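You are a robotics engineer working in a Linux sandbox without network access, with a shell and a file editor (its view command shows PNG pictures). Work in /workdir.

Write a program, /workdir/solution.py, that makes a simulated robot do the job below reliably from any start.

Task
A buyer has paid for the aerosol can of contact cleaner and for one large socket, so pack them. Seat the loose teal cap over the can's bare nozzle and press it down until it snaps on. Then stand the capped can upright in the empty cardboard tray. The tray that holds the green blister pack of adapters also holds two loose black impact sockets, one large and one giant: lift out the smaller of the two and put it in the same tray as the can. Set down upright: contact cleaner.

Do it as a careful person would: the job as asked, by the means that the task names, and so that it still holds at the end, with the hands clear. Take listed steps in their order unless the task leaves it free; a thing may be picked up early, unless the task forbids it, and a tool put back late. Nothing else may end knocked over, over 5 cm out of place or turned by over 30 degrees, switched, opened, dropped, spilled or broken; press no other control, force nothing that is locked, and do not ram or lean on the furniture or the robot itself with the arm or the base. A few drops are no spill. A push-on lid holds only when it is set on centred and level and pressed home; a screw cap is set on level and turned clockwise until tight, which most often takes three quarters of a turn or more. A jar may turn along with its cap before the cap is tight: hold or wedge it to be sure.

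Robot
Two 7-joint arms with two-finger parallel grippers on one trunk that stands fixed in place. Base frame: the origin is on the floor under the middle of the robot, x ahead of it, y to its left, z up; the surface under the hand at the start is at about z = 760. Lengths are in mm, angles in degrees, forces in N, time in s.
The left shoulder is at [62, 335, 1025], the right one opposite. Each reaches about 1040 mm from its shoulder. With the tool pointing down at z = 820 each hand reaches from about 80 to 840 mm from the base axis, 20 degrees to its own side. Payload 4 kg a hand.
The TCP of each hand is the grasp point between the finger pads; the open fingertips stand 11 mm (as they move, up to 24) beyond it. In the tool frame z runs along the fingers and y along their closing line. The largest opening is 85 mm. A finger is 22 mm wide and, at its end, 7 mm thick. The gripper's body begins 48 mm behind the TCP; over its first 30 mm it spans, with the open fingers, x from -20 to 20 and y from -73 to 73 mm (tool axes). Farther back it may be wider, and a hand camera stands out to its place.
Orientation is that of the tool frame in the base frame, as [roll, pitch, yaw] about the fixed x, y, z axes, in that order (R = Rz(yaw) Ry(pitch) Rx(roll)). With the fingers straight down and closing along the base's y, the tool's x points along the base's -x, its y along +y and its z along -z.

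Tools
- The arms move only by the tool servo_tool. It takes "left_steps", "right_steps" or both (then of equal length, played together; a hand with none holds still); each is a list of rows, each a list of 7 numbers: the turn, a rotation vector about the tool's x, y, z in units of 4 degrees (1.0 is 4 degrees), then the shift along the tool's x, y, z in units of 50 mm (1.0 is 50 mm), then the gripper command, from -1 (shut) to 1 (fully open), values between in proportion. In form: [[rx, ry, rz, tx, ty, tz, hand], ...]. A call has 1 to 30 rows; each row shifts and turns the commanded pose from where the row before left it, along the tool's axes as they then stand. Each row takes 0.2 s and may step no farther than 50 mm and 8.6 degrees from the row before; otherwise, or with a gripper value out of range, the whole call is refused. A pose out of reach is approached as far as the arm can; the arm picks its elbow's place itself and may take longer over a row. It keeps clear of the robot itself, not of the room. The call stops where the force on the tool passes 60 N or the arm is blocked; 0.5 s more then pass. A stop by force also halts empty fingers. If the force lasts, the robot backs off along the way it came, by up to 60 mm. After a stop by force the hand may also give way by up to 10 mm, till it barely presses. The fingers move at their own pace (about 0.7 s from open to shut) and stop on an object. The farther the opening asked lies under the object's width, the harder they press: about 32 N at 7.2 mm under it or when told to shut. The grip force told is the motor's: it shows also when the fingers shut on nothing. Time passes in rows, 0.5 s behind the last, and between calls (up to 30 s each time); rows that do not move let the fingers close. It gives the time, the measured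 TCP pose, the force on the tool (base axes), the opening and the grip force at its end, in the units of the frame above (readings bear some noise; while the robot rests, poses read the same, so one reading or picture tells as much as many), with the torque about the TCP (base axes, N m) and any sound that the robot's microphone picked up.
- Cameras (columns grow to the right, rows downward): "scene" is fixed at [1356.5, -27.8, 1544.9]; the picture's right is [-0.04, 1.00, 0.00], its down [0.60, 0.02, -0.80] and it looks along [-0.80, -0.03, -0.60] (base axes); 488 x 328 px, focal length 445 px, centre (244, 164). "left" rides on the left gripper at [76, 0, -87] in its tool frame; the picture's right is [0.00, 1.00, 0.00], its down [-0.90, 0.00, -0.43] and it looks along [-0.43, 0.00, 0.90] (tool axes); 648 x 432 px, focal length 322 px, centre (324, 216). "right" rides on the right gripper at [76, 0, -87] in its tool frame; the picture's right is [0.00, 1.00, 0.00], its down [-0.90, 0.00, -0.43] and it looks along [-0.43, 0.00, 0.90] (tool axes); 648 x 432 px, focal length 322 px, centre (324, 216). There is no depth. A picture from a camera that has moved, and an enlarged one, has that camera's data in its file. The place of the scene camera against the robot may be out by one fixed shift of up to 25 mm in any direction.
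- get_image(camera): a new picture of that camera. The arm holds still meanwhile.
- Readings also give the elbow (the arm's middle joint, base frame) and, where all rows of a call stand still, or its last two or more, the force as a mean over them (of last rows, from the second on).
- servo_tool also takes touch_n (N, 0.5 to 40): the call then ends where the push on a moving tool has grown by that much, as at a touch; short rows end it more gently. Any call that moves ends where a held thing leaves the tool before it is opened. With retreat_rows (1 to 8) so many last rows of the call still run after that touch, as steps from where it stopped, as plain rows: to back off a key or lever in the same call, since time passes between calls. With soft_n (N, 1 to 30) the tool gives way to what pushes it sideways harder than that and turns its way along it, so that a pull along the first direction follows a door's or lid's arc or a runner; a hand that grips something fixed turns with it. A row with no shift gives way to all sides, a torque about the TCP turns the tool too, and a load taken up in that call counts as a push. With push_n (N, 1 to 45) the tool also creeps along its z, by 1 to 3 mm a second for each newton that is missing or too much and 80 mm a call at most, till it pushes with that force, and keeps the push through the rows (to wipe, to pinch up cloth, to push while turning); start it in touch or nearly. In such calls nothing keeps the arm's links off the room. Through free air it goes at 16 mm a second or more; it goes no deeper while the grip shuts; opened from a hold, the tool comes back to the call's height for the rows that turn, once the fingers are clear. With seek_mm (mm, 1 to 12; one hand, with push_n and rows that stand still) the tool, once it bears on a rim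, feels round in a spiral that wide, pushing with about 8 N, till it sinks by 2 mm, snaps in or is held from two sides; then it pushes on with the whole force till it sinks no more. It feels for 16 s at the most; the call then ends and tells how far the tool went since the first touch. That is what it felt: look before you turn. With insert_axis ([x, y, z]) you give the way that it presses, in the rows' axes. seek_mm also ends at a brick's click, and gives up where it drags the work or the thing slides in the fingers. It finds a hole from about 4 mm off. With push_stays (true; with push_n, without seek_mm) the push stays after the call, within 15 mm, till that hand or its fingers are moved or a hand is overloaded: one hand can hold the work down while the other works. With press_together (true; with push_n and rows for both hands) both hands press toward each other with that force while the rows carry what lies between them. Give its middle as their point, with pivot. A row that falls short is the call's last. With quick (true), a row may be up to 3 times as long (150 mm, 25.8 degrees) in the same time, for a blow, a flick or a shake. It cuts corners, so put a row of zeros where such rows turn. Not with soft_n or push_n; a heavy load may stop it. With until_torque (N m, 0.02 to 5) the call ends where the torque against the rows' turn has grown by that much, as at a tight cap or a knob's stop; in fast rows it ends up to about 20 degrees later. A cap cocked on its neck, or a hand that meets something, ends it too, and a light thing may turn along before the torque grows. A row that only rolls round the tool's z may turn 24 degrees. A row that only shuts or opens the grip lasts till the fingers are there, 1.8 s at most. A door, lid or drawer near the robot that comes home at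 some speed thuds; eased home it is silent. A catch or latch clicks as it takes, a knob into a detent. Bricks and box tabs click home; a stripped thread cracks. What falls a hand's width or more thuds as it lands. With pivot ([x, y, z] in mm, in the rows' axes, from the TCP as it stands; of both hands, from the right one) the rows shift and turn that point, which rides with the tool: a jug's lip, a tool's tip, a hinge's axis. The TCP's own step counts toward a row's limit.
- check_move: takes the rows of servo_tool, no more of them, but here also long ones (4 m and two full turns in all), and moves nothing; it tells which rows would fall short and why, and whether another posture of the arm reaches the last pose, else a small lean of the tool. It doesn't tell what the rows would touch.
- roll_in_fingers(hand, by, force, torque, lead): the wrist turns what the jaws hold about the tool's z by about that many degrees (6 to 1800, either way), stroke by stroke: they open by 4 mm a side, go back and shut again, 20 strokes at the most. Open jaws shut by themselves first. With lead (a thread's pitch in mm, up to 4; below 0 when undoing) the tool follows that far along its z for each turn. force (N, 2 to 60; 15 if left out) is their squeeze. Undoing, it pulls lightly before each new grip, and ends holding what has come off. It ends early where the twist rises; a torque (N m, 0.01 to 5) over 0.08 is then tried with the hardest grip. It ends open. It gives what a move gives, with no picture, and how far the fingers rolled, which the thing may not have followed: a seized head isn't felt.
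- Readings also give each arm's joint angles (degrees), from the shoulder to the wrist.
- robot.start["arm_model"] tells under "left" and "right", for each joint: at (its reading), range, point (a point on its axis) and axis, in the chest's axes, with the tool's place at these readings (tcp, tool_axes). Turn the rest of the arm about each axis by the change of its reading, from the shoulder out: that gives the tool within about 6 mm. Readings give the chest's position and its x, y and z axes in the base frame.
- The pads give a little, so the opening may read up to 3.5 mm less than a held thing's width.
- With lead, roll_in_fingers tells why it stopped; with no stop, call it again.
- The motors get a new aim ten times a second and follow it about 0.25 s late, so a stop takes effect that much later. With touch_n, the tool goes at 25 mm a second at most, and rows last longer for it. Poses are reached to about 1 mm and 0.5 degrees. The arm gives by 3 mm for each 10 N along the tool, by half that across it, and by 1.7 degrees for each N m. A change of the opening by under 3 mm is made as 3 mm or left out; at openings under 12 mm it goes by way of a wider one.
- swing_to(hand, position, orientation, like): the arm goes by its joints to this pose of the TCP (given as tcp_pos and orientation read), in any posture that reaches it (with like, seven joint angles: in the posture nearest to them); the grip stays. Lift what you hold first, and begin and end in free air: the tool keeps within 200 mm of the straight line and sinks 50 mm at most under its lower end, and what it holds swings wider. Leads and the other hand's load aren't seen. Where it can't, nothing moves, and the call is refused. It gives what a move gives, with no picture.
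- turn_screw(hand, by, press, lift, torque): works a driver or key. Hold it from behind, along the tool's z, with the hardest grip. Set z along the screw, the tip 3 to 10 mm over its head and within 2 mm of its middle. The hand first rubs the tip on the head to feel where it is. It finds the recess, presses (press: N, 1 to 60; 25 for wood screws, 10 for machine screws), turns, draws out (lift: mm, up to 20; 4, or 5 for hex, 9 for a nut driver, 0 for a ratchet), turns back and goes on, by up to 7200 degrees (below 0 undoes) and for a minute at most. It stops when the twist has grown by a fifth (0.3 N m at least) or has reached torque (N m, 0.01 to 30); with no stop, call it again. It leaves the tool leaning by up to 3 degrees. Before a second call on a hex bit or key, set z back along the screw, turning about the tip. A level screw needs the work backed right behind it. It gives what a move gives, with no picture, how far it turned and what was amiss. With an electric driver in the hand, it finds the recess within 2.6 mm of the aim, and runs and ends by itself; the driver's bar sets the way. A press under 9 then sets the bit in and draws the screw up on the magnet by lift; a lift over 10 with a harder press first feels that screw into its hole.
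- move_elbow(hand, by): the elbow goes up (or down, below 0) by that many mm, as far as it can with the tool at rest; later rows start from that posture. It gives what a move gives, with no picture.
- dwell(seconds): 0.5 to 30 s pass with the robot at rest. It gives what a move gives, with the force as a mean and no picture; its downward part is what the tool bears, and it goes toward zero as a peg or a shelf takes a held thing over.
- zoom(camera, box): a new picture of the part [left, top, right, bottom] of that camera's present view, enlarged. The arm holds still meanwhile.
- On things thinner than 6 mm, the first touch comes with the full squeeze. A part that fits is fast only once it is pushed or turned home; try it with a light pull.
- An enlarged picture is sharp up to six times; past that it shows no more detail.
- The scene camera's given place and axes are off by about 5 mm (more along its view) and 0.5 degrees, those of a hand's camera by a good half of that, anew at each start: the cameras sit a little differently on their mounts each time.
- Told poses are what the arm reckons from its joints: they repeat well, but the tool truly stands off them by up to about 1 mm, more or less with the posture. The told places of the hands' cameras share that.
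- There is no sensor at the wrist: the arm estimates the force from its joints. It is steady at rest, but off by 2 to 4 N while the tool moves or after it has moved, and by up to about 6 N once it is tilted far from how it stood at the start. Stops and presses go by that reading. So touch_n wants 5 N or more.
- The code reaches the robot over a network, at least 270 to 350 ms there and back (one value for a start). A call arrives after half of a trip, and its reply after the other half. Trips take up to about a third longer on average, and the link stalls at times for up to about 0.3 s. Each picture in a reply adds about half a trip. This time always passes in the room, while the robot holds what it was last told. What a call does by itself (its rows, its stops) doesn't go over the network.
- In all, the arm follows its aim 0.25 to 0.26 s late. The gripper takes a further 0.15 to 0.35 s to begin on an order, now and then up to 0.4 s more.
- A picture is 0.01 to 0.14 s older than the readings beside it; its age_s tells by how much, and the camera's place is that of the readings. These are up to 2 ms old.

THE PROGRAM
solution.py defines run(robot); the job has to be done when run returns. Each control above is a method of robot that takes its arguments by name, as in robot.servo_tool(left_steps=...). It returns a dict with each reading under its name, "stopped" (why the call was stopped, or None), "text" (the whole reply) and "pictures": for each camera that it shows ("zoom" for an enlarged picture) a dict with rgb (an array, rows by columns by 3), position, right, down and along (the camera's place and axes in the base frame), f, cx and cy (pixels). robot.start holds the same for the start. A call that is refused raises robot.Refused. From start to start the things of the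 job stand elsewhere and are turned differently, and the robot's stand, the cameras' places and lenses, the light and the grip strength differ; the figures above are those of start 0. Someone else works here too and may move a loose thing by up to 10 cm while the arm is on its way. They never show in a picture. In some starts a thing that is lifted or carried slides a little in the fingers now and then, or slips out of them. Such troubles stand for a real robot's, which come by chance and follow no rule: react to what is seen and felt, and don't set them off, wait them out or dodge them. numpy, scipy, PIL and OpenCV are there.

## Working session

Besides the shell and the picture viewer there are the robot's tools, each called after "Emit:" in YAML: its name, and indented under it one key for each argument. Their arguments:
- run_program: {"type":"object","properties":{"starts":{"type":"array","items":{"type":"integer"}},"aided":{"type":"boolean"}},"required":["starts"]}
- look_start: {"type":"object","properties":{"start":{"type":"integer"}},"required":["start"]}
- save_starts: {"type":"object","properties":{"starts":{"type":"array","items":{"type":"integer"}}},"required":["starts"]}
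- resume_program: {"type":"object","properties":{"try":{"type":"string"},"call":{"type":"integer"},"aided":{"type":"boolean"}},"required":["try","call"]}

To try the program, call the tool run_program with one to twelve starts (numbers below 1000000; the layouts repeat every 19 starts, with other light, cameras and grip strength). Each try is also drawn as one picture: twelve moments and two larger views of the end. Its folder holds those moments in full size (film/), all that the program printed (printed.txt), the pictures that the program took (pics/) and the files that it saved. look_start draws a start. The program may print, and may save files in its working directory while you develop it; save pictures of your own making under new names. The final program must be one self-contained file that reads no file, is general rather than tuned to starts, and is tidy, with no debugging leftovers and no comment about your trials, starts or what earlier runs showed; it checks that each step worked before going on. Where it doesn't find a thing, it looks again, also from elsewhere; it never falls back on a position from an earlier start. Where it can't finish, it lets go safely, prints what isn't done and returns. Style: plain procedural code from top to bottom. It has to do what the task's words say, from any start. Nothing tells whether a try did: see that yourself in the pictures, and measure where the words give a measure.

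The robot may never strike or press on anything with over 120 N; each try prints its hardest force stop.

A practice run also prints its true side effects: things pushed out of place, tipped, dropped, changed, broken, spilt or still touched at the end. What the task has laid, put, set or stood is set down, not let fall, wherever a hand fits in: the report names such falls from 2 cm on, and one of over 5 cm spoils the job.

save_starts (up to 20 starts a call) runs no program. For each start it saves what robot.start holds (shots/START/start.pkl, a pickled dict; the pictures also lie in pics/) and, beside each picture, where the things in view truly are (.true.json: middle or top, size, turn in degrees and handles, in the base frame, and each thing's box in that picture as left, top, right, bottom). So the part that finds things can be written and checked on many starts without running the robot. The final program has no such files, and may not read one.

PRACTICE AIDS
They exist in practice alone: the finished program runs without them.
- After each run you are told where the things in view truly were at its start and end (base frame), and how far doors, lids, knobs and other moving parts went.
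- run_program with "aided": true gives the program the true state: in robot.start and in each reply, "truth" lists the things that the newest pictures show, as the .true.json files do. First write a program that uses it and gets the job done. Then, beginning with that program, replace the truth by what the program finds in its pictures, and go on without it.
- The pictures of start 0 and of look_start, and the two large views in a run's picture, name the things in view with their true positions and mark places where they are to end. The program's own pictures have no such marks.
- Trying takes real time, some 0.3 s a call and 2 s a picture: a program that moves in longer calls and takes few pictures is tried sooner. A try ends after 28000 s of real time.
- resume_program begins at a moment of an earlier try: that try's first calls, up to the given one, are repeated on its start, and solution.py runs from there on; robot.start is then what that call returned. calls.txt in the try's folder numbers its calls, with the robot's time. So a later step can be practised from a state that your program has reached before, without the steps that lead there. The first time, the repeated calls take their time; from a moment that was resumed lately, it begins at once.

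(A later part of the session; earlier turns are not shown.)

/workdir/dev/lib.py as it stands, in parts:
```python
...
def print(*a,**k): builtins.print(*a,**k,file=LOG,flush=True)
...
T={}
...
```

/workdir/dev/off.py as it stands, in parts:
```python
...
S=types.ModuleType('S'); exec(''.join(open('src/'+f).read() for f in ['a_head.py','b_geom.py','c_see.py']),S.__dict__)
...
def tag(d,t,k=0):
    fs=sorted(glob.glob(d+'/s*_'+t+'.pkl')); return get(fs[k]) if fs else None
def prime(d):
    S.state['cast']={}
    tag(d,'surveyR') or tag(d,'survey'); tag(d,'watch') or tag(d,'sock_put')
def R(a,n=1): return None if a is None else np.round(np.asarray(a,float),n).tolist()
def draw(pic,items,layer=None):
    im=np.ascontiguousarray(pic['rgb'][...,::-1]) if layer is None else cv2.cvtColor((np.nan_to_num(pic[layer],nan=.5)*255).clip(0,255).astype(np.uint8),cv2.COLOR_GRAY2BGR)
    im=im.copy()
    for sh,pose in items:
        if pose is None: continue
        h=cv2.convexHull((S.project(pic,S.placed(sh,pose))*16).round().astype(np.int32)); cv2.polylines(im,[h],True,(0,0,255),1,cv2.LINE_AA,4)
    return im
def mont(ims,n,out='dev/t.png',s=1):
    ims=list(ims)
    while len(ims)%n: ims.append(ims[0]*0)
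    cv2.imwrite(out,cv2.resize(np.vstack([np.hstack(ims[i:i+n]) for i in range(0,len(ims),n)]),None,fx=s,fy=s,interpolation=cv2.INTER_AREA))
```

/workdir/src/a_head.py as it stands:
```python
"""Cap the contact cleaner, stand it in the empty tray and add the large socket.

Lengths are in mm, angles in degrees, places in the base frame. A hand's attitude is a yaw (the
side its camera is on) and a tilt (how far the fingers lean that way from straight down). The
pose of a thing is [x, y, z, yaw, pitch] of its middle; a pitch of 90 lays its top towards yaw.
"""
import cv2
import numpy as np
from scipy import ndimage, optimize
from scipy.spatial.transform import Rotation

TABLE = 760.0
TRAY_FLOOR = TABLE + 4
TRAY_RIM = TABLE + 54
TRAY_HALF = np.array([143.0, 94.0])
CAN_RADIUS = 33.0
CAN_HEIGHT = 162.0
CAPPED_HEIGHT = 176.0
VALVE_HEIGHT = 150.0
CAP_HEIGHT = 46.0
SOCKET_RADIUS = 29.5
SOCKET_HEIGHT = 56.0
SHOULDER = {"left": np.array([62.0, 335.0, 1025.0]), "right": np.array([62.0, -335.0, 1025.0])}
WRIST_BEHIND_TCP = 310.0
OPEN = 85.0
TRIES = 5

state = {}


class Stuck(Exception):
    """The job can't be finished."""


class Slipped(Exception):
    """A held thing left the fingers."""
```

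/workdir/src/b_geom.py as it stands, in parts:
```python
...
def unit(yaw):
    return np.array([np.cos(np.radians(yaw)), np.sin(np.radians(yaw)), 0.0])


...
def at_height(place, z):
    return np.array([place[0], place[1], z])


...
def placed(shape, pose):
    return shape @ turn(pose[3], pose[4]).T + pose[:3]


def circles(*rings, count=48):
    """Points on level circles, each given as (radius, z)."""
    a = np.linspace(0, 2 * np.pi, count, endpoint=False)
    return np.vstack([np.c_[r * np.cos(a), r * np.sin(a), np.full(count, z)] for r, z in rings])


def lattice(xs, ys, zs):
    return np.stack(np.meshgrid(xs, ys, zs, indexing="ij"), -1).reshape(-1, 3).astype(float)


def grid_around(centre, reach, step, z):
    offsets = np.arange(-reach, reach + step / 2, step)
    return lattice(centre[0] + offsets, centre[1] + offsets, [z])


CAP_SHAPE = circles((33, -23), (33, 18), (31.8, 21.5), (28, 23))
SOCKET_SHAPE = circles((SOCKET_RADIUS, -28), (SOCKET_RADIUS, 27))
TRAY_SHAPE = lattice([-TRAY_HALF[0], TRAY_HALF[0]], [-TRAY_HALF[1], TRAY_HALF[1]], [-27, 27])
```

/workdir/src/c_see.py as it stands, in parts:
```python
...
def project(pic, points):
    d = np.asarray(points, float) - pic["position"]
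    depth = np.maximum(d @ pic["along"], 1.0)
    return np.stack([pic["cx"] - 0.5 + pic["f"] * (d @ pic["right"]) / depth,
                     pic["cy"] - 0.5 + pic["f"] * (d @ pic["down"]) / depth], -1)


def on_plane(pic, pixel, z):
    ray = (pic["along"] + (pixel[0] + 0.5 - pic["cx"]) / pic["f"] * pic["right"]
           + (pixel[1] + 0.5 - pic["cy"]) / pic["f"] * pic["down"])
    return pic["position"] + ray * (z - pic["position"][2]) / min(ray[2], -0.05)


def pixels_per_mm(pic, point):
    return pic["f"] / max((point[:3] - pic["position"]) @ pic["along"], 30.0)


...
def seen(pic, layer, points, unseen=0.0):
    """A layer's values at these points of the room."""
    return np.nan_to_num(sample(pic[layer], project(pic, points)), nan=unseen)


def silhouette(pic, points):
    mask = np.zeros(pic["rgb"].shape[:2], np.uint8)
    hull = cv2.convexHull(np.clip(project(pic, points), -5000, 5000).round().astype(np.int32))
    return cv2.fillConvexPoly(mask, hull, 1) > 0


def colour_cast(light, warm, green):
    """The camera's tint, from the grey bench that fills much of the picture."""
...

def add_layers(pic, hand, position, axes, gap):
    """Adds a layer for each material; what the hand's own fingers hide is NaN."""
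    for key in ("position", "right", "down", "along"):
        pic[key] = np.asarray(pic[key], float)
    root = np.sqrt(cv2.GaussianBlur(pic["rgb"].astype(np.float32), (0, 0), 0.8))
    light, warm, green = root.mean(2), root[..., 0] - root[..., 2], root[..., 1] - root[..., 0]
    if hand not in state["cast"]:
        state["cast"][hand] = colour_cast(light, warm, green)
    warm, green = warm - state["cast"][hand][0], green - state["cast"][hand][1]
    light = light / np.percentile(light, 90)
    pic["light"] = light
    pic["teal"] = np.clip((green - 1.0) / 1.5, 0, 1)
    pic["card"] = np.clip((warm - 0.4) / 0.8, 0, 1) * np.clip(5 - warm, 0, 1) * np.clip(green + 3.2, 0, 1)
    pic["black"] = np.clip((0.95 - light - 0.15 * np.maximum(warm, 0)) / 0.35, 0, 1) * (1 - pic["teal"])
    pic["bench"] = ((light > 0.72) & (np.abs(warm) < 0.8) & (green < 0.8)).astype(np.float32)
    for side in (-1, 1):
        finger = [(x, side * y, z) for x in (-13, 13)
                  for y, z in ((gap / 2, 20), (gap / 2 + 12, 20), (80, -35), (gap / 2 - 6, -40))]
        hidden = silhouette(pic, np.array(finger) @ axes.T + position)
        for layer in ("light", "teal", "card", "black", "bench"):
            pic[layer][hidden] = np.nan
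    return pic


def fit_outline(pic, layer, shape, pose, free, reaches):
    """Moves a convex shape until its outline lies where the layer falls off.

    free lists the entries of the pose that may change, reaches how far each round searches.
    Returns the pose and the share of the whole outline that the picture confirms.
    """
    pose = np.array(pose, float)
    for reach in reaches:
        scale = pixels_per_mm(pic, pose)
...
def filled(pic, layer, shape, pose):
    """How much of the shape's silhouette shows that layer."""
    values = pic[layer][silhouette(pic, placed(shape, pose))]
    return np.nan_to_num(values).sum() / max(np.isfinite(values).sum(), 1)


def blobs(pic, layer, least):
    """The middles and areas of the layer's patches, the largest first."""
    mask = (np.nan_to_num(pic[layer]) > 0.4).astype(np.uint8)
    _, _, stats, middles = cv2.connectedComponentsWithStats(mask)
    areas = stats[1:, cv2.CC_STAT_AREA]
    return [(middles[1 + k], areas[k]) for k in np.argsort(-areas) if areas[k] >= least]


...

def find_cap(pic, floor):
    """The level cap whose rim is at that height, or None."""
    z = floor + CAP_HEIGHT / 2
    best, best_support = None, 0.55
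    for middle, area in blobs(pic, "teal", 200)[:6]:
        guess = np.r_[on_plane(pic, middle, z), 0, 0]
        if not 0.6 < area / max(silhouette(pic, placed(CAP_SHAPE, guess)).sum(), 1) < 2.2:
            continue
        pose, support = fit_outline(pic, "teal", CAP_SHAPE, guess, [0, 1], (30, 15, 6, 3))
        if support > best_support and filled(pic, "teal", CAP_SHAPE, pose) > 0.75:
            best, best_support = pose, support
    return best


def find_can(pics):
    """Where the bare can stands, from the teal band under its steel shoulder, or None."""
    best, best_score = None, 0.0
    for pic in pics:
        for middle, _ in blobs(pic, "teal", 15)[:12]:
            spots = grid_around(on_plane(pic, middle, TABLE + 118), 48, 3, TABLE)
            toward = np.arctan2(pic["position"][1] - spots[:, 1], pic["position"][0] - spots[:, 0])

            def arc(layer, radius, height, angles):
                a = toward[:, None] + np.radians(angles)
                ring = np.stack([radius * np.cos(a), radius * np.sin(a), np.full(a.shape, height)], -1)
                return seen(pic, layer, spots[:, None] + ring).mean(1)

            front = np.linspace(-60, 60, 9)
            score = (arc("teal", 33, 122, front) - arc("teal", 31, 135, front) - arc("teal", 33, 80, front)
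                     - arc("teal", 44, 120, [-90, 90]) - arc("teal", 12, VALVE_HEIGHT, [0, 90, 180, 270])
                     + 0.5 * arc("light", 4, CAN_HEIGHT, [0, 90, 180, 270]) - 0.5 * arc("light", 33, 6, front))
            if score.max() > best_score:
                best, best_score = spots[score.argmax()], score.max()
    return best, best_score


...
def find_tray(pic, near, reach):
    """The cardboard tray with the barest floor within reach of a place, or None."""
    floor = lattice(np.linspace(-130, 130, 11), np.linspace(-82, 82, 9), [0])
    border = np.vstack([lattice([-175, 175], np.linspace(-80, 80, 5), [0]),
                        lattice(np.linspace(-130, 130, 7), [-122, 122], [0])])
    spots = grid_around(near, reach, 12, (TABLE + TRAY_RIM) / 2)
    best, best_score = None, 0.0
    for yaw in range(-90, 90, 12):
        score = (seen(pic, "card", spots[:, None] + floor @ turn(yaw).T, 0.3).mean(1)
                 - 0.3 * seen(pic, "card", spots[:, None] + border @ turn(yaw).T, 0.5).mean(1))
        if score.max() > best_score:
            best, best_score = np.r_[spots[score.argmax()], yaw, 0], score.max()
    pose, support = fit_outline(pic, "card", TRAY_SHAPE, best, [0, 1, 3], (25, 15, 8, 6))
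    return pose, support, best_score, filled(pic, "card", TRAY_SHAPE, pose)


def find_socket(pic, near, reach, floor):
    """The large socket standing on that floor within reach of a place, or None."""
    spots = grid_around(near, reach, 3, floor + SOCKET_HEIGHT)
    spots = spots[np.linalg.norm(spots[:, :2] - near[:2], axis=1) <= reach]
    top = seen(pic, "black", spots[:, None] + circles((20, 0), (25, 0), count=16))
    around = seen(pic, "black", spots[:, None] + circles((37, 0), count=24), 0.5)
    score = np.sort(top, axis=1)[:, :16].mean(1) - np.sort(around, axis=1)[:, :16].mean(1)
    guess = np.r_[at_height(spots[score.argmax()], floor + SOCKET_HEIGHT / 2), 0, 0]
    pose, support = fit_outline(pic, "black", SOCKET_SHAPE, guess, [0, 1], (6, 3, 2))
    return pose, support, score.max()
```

View /workdir/dev/t.png

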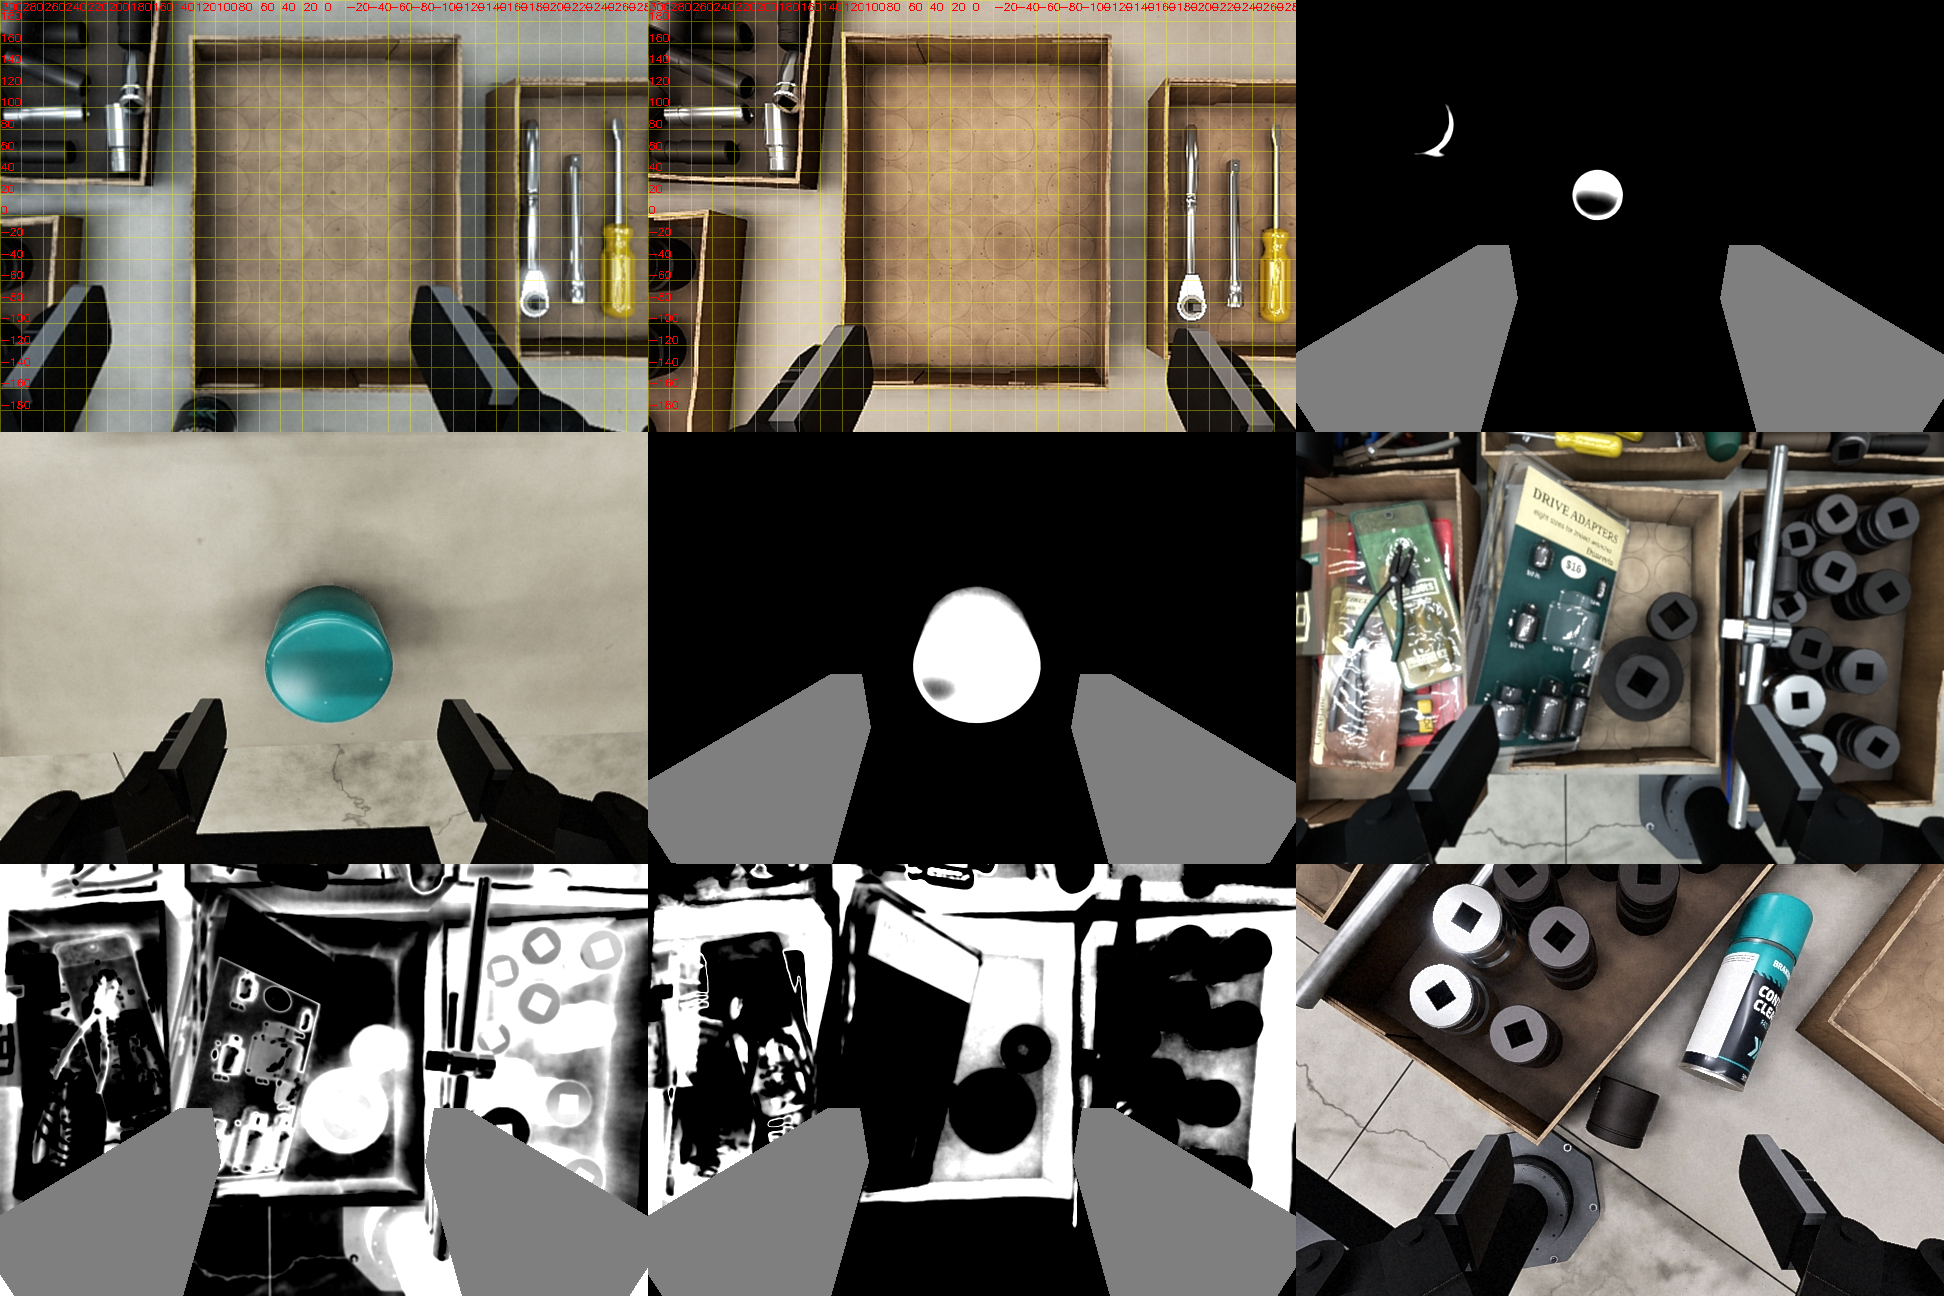

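```bash
cd /workdir && python - <<'E'
import re
s=open('src/a_head.py').read()
s=s.replace("TRAY_HALF = np.array([143.0, 94.0])","TRAY_HALF = np.array([163.0, 124.0])")
open('src/a_head.py','w').write(s)
s=open('src/b_geom.py').read()
s=s.replace('''SOCKET_SHAPE =''','''CAP_AND_BAND_SHAPE = np.vstack([CAP_SHAPE, circles((33, -42))])
SOCKET_SHAPE =''')
open('src/b_geom.py','w').write(s)
s=open('src/c_see.py').read()
a=s.index('def add_layers'); b=s.index('def fit_outline')
s=s[:a]+'''def ramp(values, low, high):
    return np.clip((values - low) / (high - low), 0, 1)


def add_layers(pic, hand, position, axes, gap):
    """Adds a layer for each material; what the hand's own fingers hide is NaN."""
    root = np.sqrt(cv2.GaussianBlur(pic["rgb"].astype(np.float32), (0, 0), 0.8))
    light, warm, green = root.mean(2), root[..., 0] - root[..., 2], root[..., 1] - root[..., 0]
    if hand not in state["cast"]:
        state["cast"][hand] = colour_cast(light, warm, green)
    warm, green = warm - state["cast"][hand][0], green - state["cast"][hand][1]
    light = light / np.percentile(light, 90)
    teal = ramp(green, 0.9, 2.1)
    for edge in cv2.findContours((teal > 0.5).astype(np.uint8), cv2.RETR_EXTERNAL, cv2.CHAIN_APPROX_SIMPLE)[0]:
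        inside = cv2.drawContours(np.zeros(teal.shape, np.uint8), [edge], 0, 1, cv2.FILLED)
        teal = np.maximum(teal, cv2.erode(inside, np.ones((3, 3), np.uint8)))
    card = ramp(warm, 0.4, 1.1) * ramp(warm, 5, 4) * ramp(green, -0.1, -0.45) * ramp(green, -3.2, -2.4)
    layers = {"light": light, "teal": teal, "card": card,
              "black": ramp(light, 0.95, 0.55) * (1 - teal) * (1 - card * ramp(light, 0.3, 0.5)),
              "bench": ramp(light, 0.6, 0.8) * ramp(np.abs(warm), 1.1, 0.7) * (1 - teal)}
    hidden = np.zeros(light.shape, bool)
    for side in (-1, 1):
        finger = [(x, side * y, z) for x in (-13, 13)
                  for y, z in ((gap / 2 + 2, 19), (gap / 2 + 12, 19), (78, -35), (gap / 2, -45))]
        hidden |= silhouette(pic, np.array(finger) @ axes.T + position)
    pic.update({name: np.where(hidden, np.nan, layer) for name, layer in layers.items()})
    return pic


'''+s[b:]
a=s.index('def find_cap'); b=s.index('def find_can')
s=s[:a]+'''def find_cap(pic, floor):
    """The level cap whose rim is at that height, or None."""
    z = floor + CAP_HEIGHT / 2
    best, best_support = None, 0.55
    for middle, area in blobs(pic, "teal", 200)[:6]:
        guess = np.r_[on_plane(pic, middle, z), 0, 0]
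        if not 0.6 < area / max(silhouette(pic, placed(CAP_SHAPE, guess)).sum(), 1) < 2.2:
            continue
        pose, _ = fit_outline(pic, "teal", CAP_SHAPE, guess, [0, 1], (30, 15))
        pose, support = fit_outline(pic, "teal", CAP_SHAPE, pose, [0, 1, 2], (6, 3))
        right_size = abs(pose[2] - z) < 0.1 * (pic["position"][2] - z)
        if right_size and support > best_support and filled(pic, "teal", CAP_SHAPE, pose) > 0.8:
            best, best_support = np.r_[on_plane(pic, project(pic, pose[:3]), z), 0, 0], support
    return best


def find_held_cap(pic, shape, expected):
    """The cap in the fingers, at its expected pose or slid down from there, or None."""
    teal, visible = np.nan_to_num(pic["teal"]) > 0.5, np.isfinite(pic["teal"])

    def overlap(pose):
        mask = silhouette(pic, placed(shape, pose)) & visible
        return (mask & teal).sum() / max((mask | teal).sum(), 1)

    guess = max((expected - [0, 0, slide, 0, 0] for slide in range(0, 90, 5)), key=overlap)
    pose, support = fit_outline(pic, "teal", shape, guess, [0, 1, 2, 4], (10, 6, 3, 2))
    return pose, support, overlap(guess), overlap(pose)


'''+s[b:]
s=s.replace('''np.linspace(-130, 130, 11), np.linspace(-82, 82, 9), [0])''','''np.linspace(-150, 150, 11), np.linspace(-112, 112, 11), [0])''')
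s=s.replace('''lattice([-175, 175], np.linspace(-80, 80, 5), [0]),''','''lattice([-195, 195], np.linspace(-100, 100, 5), [0]),''').replace("lattice(np.linspace(-130, 130, 7), [-122, 122], [0])","lattice(np.linspace(-140, 140, 7), [-150, 150], [0])")
a=s.index('def find_socket')
s=s[:a]+'''def find_socket(pic, near, reach, floor):
    """The large socket standing on that floor within reach of a place, or None."""
    spots = grid_around(near, reach, 3, floor + SOCKET_HEIGHT)
    spots = spots[np.linalg.norm(spots[:, :2] - near[:2], axis=1) <= reach]
    top = seen(pic, "black", spots[:, None] + circles((20, 0), (25, 0), count=16))
    ring = spots[:, None] + circles((38, 0), count=24)
    around = seen(pic, "bench", ring) if floor == TABLE else seen(pic, "card", ring) * ramp(seen(pic, "light", ring), 0.55, 0.75)
    score = np.sort(top, axis=1)[:, :16].mean(1) * np.sort(around, axis=1)[:, 6:].mean(1)
    guess = np.r_[at_height(spots[score.argmax()], floor + SOCKET_HEIGHT / 2), 0, 0]
    pose, support = fit_outline(pic, "black", SOCKET_SHAPE, guess, [0, 1], (6, 3, 2))
    return pose, support, score.max(), score[np.linalg.norm(spots[:, :2] - pose[:2], axis=1) > 30].max()


'''
open('src/c_see.py','w').write(s)
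E
cat > dev/t1.py <<'E'
from off import *
ims=[]
for d in sorted(glob.glob('runs/00[56]_*')):
    prime(d); print(d); o=[]
    for t in ['surveyR','cap_hi','cap_lo']:
        p=tag(d,t); c=S.find_cap(p,760); o.append(None if c is None else R(c[:2]-p['T']['lid']['c'][:2]))
    for t in ['capped','capped_tilt']:
        p=tag(d,t,-1); c=S.find_cap(p,890); o.append(None if c is None else R(c[:2]-p['T']['lid']['c'][:2]))
    p=tag(d,'surveyT'); t0=time.time(); c,*s=S.find_tray(p,[750,-300],300); print('  cap',*o,'tray',R(c[:2]-p['T']['tray']['c'][:2]),R(c[3]),R(s,2))
    print('  held',end=' ')
    for t in ['cap_held','can_off']:
        p=tag(d,t); r=p['r']; tc=np.array(r['right_tcp_pos']); A=Rot.from_euler('xyz',r['right_orientation'],degrees=True).as_matrix(); yaw=np.degrees(np.arctan2(A[0,1],-A[1,1]))
        c,*s=S.find_held_cap(p,S.CAP_SHAPE,np.r_[tc-[0,0,14],yaw,0]); print(R(A.T@(c[:3]-p['T']['lid']['c'])),R(c[4]),p['T']['lid']['tilt'],R(s,2),end=' | ')
        if t=='can_off': ims.append(draw(p,[(S.CAP_SHAPE,c)]))
    print('\n ',end=' ')
    for t,fl in [('surveyL',764),('sock_hi',764),('sock_lo',764),('sock2_hi',760)]:
        p=tag(d,t)
        if p is None: continue
        c,*s=S.find_socket(p,p['T']['sock']['c']+[0,50,0],300 if fl==764 else 80,fl); print(R(c[:2]-p['T']['sock']['c'][:2]),R(s,2),end=' | ')
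    print()
d='runs/008_start13'; prime(d)
for k in range(6):
    p=tag(d,'watch',k); c,*s=S.find_tray(p,[750,-300],300); print('tray',R(c[:2]),p['T']['tray']['c'],R(c[3]),R(s,2),'can',*map(R,S.find_can([p])),R(S.find_cap(p,760)),R(S.find_cap(p,890)))
ims=ims[:9]
for k in range(3):
    p=tag(d,'can_held',k); r=p['r']; tc=np.array(r['right_tcp_pos']); A=Rot.from_euler('xyz',r['right_orientation'],degrees=True).as_matrix(); yaw=np.degrees(np.arctan2(A[0,1],-A[1,1]))
    c,*s=S.find_held_cap(p,S.CAP_AND_BAND_SHAPE,np.r_[tc+[0,0,63]+3*S.unit(yaw),yaw,0]); print(R(c[:3]-p['T']['lid']['c']),R(c[4]),p['T']['lid']['tilt'],R(s,2)); ims.append(draw(p,[(S.CAP_AND_BAND_SHAPE,c)]))
print(R(S.find_cap(tag(d,'can_pre'),890)),tag(d,'can_pre')['T']['lid']['c'])
mont(ims,4,s=.7)
E
python dev/t1.py
```

```text
runs/005_start0
  cap [1.3, 0.8] [1.2, 1.0] [1.4, 0.2] [1.3, 2.1] [0.8, 1.9] tray [1.5, 0.4] 0.1 [0.98, 0.97, 0.99]
  held [-3.4, -1.8, 6.0] 3.1 1 [0.68, 0.91, 0.96] | [-2.5, -1.3, 4.0] 0.2 1 [0.78, 0.93, 0.97] | 
  [-4.6, -0.5] [0.7, 0.59, 0.44] | [1.1, -8.3] [0.4, 0.6, 0.45] | [-3.1, -2.8] [0.49, 0.57, 0.19] | [1.5, 1.5] [1.0, 1.0, 0.46] | 
runs/005_start1
  cap [-4.3, -0.6] [-0.4, 3.8] [-0.6, 4.2] [-2.5, -1.4] [-2.5, -1.8] tray [-3.3, -0.9] -0.6 [0.96, 0.97, 1.0]
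  held [-5.3, 1.3, 1.1] 1.4 1 [0.68, 0.88, 0.95] | [-4.8, 0.7, 1.0] 2.9 0 [0.68, 0.9, 0.97] | 
  [-3.9, -9.0] [0.39, 0.55, 0.49] | [0.1, -10.4] [0.4, 0.51, 0.46] | [-3.9, 0.7] [0.56, 0.53, 0.16] | [-2.4, -1.7] [1.0, 1.0, 0.39] | 
runs/006_start10
  cap [0.5, -2.3] [-2.9, -2.8] [-1.6, -2.9] [-0.1, -2.8] [1.2, -2.6] tray [0.7, -2.3] 0.0 [0.87, 0.95, 0.99]
  held [-6.7, 3.2, 9.0] 1.8 0 [0.83, 0.87, 0.97] | [-6.5, 3.1, 7.7] 1.7 0 [0.71, 0.84, 0.96] | 
  [-2.3, -2.3] [0.7, 0.49, 0.46] | [1.2, -10.8] [0.44, 0.59, 0.46] | [-2.8, -0.7] [0.5, 0.56, 0.18] | [2.5, -2.8] [1.0, 1.0, 0.55] | 
runs/006_start11
  cap [-4.3, -2.3] [-5.3, -2.5] [-4.5, -2.5] [-3.1, -3.3] [-2.6, -3.6] tray [-5.0, -2.7] 0.2 [0.96, 0.95, 0.99]
  held [-6.0, 2.4, 2.7] 3.3 0 [0.73, 0.86, 0.97] | [-4.9, 1.9, 2.6] 5.6 0 [0.7, 0.85, 0.97] | 
  [5.7, -0.6] [0.75, 0.54, 0.44] | [8.8, -10.0] [0.38, 0.52, 0.46] | [2.7, -6.2] [0.71, 0.65, 0.15] | [-2.3, -3.7] [1.0, 1.0, 0.37] | 
runs/006_start2
  cap [4.5, -2.2] [2.7, -1.6] [3.3, -0.9] [4.5, 0.9] [4.1, 0.5] tray [4.6, -3.7] -0.3 [0.91, 0.97, 1.0]
  held [-1.1, 1.1, 6.0] 1.2 0 [0.74, 0.93, 0.97] | [0.4, 0.5, 4.9] -1.2 0 [0.74, 0.95, 0.97] | 
  [-6.1, -4.5] [0.8, 0.63, 0.44] | [2.3, -12.4] [0.38, 0.63, 0.47] | [-4.6, -1.2] [0.54, 0.62, 0.21] | [4.6, -0.0] [1.0, 1.0, 0.43] | 
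runs/006_start3
  cap [-8.0, 4.1] [3.3, 5.9] [2.7, 5.4] [-6.2, -0.3] [-6.2, -0.6] tray [-7.1, 2.2] 0.3 [0.88, 0.95, 1.0]
  held [-7.4, -3.1, 2.4] 3.4 1 [0.69, 0.85, 0.96] | [-6.6, -3.9, 0.8] 2.5 0 [0.74, 0.85, 0.97] | 
  [1.3, -0.2] [0.85, 0.56, 0.48] | [4.6, -8.0] [0.36, 0.54, 0.47] | [1.4, -0.7] [0.64, 0.57, 0.16] | [-6.1, -0.9] [1.0, 1.0, 0.31] | 
runs/006_start4
  cap [-0.1, -2.7] [-2.8, 1.5] [-3.0, -0.3] [0.5, -2.1] [0.7, -3.1] tray [-1.4, -1.5] 0.4 [0.88, 0.94, 0.99]
  held [-5.8, 3.4, 6.6] 2.7 1 [0.68, 0.89, 0.96] | [-3.5, 3.3, 4.5] 1.5 0 [0.7, 0.89, 0.97] | 
  [-4.6, 0.9] [0.68, 0.58, 0.45] | [3.0, -11.5] [0.56, 0.6, 0.44] | [1.5, -0.6] [0.4, 0.53, 0.2] | [1.4, -2.8] [1.0, 1.0, 0.32] | 
runs/006_start5
  cap [-0.1, -1.0] [-0.2, 1.8] [0.4, 1.7] [-0.3, -0.1] [-0.5, -0.2] tray [0.4, -2.0] -0.1 [0.97, 0.98, 0.99]
  held [-5.6, 0.1, 4.2] 1.1 0 [0.72, 0.91, 0.97] | [14.6, -12.2, -152.2] 3.9 0 [0.18, 0.15, 0.22] | 
  [-1.1, -2.4] [0.82, 0.54, 0.47] | [3.1, -11.5] [0.44, 0.61, 0.45] | [-1.9, -1.9] [0.66, 0.6, 0.19] | [0.5, -1.3] [1.0, 0.98, 0.35] | 
runs/006_start6
  cap [-1.4, -2.0] [-0.0, -0.8] [0.1, -0.8] [-0.2, -1.2] [-0.8, -1.1] tray [-2.7, -1.5] 2.8 [0.57, 0.91, 1.0]
  held [-2.4, -0.5, 0.4] 0.4 0 [0.75, 0.97, 0.98] | [-3.0, 1.2, 1.4] 0.9 0 [0.79, 0.93, 0.97] | 
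  [-3.6, -0.6] [0.78, 0.62, 0.48] | [-0.4, -7.6] [0.41, 0.65, 0.45] | [-2.4, 1.2] [0.61, 0.57, 0.17] | [-0.0, -1.0] [1.0, 1.0, 0.39] | 
runs/006_start7
  cap [0.2, -0.7] [0.3, -0.8] [-0.4, -0.7] [-0.7, 0.3] [-0.0, 0.1] tray [-0.7, -1.6] -0.2 [0.83, 0.96, 0.99]
  held [-4.2, -1.0, 6.5] 3.3 0 [0.79, 0.91, 0.98] | [-4.5, -0.2, 5.1] 3.2 1 [0.74, 0.9, 0.97] | 
  [-2.2, 0.7] [0.77, 0.67, 0.43] | [6.0, -8.2] [0.47, 0.61, 0.46] | [0.8, 0.0] [0.61, 0.61, 0.2] | [0.7, 0.1] [1.0, 1.0, 0.4] | 
runs/006_start8
  cap [0.3, -2.0] [-0.4, 0.5] [0.2, 0.5] [1.3, 0.3] [0.9, -0.0] tray [2.8, -1.2] -0.5 [0.78, 0.96, 1.0]
  held [-6.1, 0.7, 6.7] -0.2 0 [0.79, 0.89, 0.95] | [-0.7, -0.5, 2.1] 3.2 0 [0.65, 0.94, 0.98] | 
  [-0.3, -1.3] [0.74, 0.53, 0.5] | [1.5, -8.6] [0.36, 0.57, 0.45] | [2.7, -3.8] [0.31, 0.5, 0.16] | [2.4, 0.3] [1.0, 1.0, 0.53] | 
runs/006_start9
  cap [-2.8, -1.1] [-2.8, 2.7] [-2.9, 2.4] [-1.2, -2.2] None tray [-1.4, -1.6] 0.3 [0.87, 0.97, 1.0]
  held [-1.9, 3.8, 0.4] 5.3 0 [0.68, 0.91, 0.97] | [-3.0, 2.8, 0.3] 1.5 0 [0.72, 0.91, 0.96] | 
  [1.0, 0.2] [0.77, 0.62, 0.42] | [7.5, -9.1] [0.36, 0.55, 0.43] | [2.6, -9.0] [0.29, 0.53, 0.18] | [-1.3, -1.6] [0.43, 0.92, 0.33] | 
tray [760.1, -257.5] [ 750. -260.  764.] -0.1 [0.8, 0.91, 0.99] can [414.5, -83.8, 760.0] 1.2 [468.1, -249.1, 783.0, 0.0, 0.0] None
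tray [760.9, -257.6] [ 750. -260.  764.] -0.0 [0.75, 0.91, 0.99] can [416.9, -83.7, 760.0] 1.2 None None
tray [761.4, -257.5] [ 750. -260.  764.] -0.4 [0.72, 0.91, 1.0] can None 0.0 None [420.0, -83.7, 913.0, 0.0, 0.0]
tray [760.9, -257.8] [ 750. -260.  764.] -0.0 [0.77, 0.91, 0.99] can None 0.0 None [418.8, -83.8, 913.0, 0.0, 0.0]
tray [988.7, -328.0] [ 970. -329.  764.] -13.7 [0.55, 0.82, 0.83] can [775.1, -173.9, 760.0] 0.3 None None
tray [723.7, -556.6] [1180. -403.  764.] -0.1 [0.35, 0.56, 0.67] can [939.5, -217.9, 760.0] 0.2 None None
[3.1, 3.7, -3.1] -1.6 0 [0.8, 0.84, 0.93]
[3.2, 4.6, -5.0] -0.4 1 [0.58, 0.7, 0.77]
[5.6, -0.1, -5.2] -1.6 1 [0.46, 0.76, 0.84]
[413.8, -89.6, 913.0, 0.0, 0.0] [412. -86. 912.]
```

View /workdir/dev/t.png

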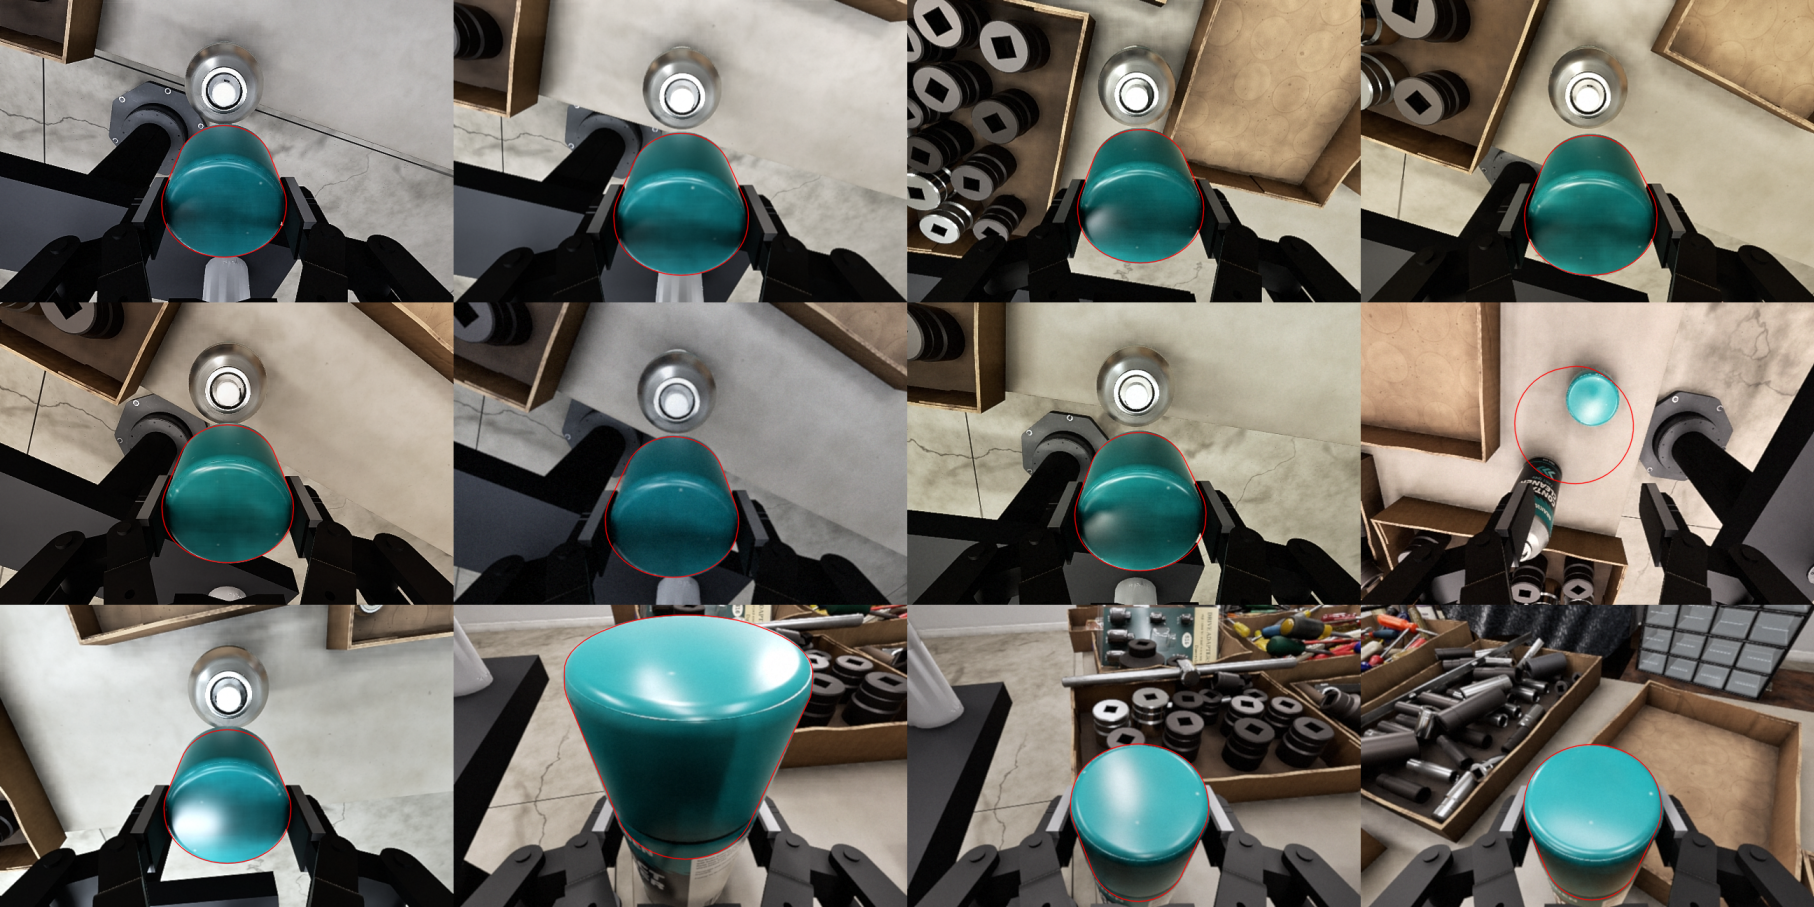

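```bash
cd /workdir && cat > dev/t2.py <<'E'
from off import *
ims=[]
for d,t in [('runs/005_start1','surveyL'),('runs/006_start2','sock_hi'),('runs/006_start8','sock_hi'),('runs/006_start9','sock_lo'),('runs/006_start4','surveyL')]:
    prime(d); p=tag(d,t); c,*s=S.find_socket(p,p['T']['sock']['c']+[0,50,0],300,764)
    u,v=S.project(p,p['T']['sock']['c']+[0,0,28]).astype(int); k=int(S.pixels_per_mm(p,c)*80)
    print(np.round(p['position']-p['T']['sock']['c']))
    for l in [None,'black','card','light']:
        im=cv2.copyMakeBorder(draw(p,[(S.SOCKET_SHAPE,c)] if l=='black' else [],l),200,200,200,200,cv2.BORDER_CONSTANT)
        ims.append(cv2.resize(im[200+v-k:200+v+k,200+u-k:200+u+k],(340,340),interpolation=cv2.INTER_CUBIC))
ims=[ims[4*j+i] for i in range(4) for j in range(5)]
mont(ims,5)
E
python dev/t2.py
```

```text
[-34.  14. 419.]
[ 51.   1. 312.]
[ 51.   0. 311.]
[ 37. -65. 175.]
[-134.   65.  419.]
```

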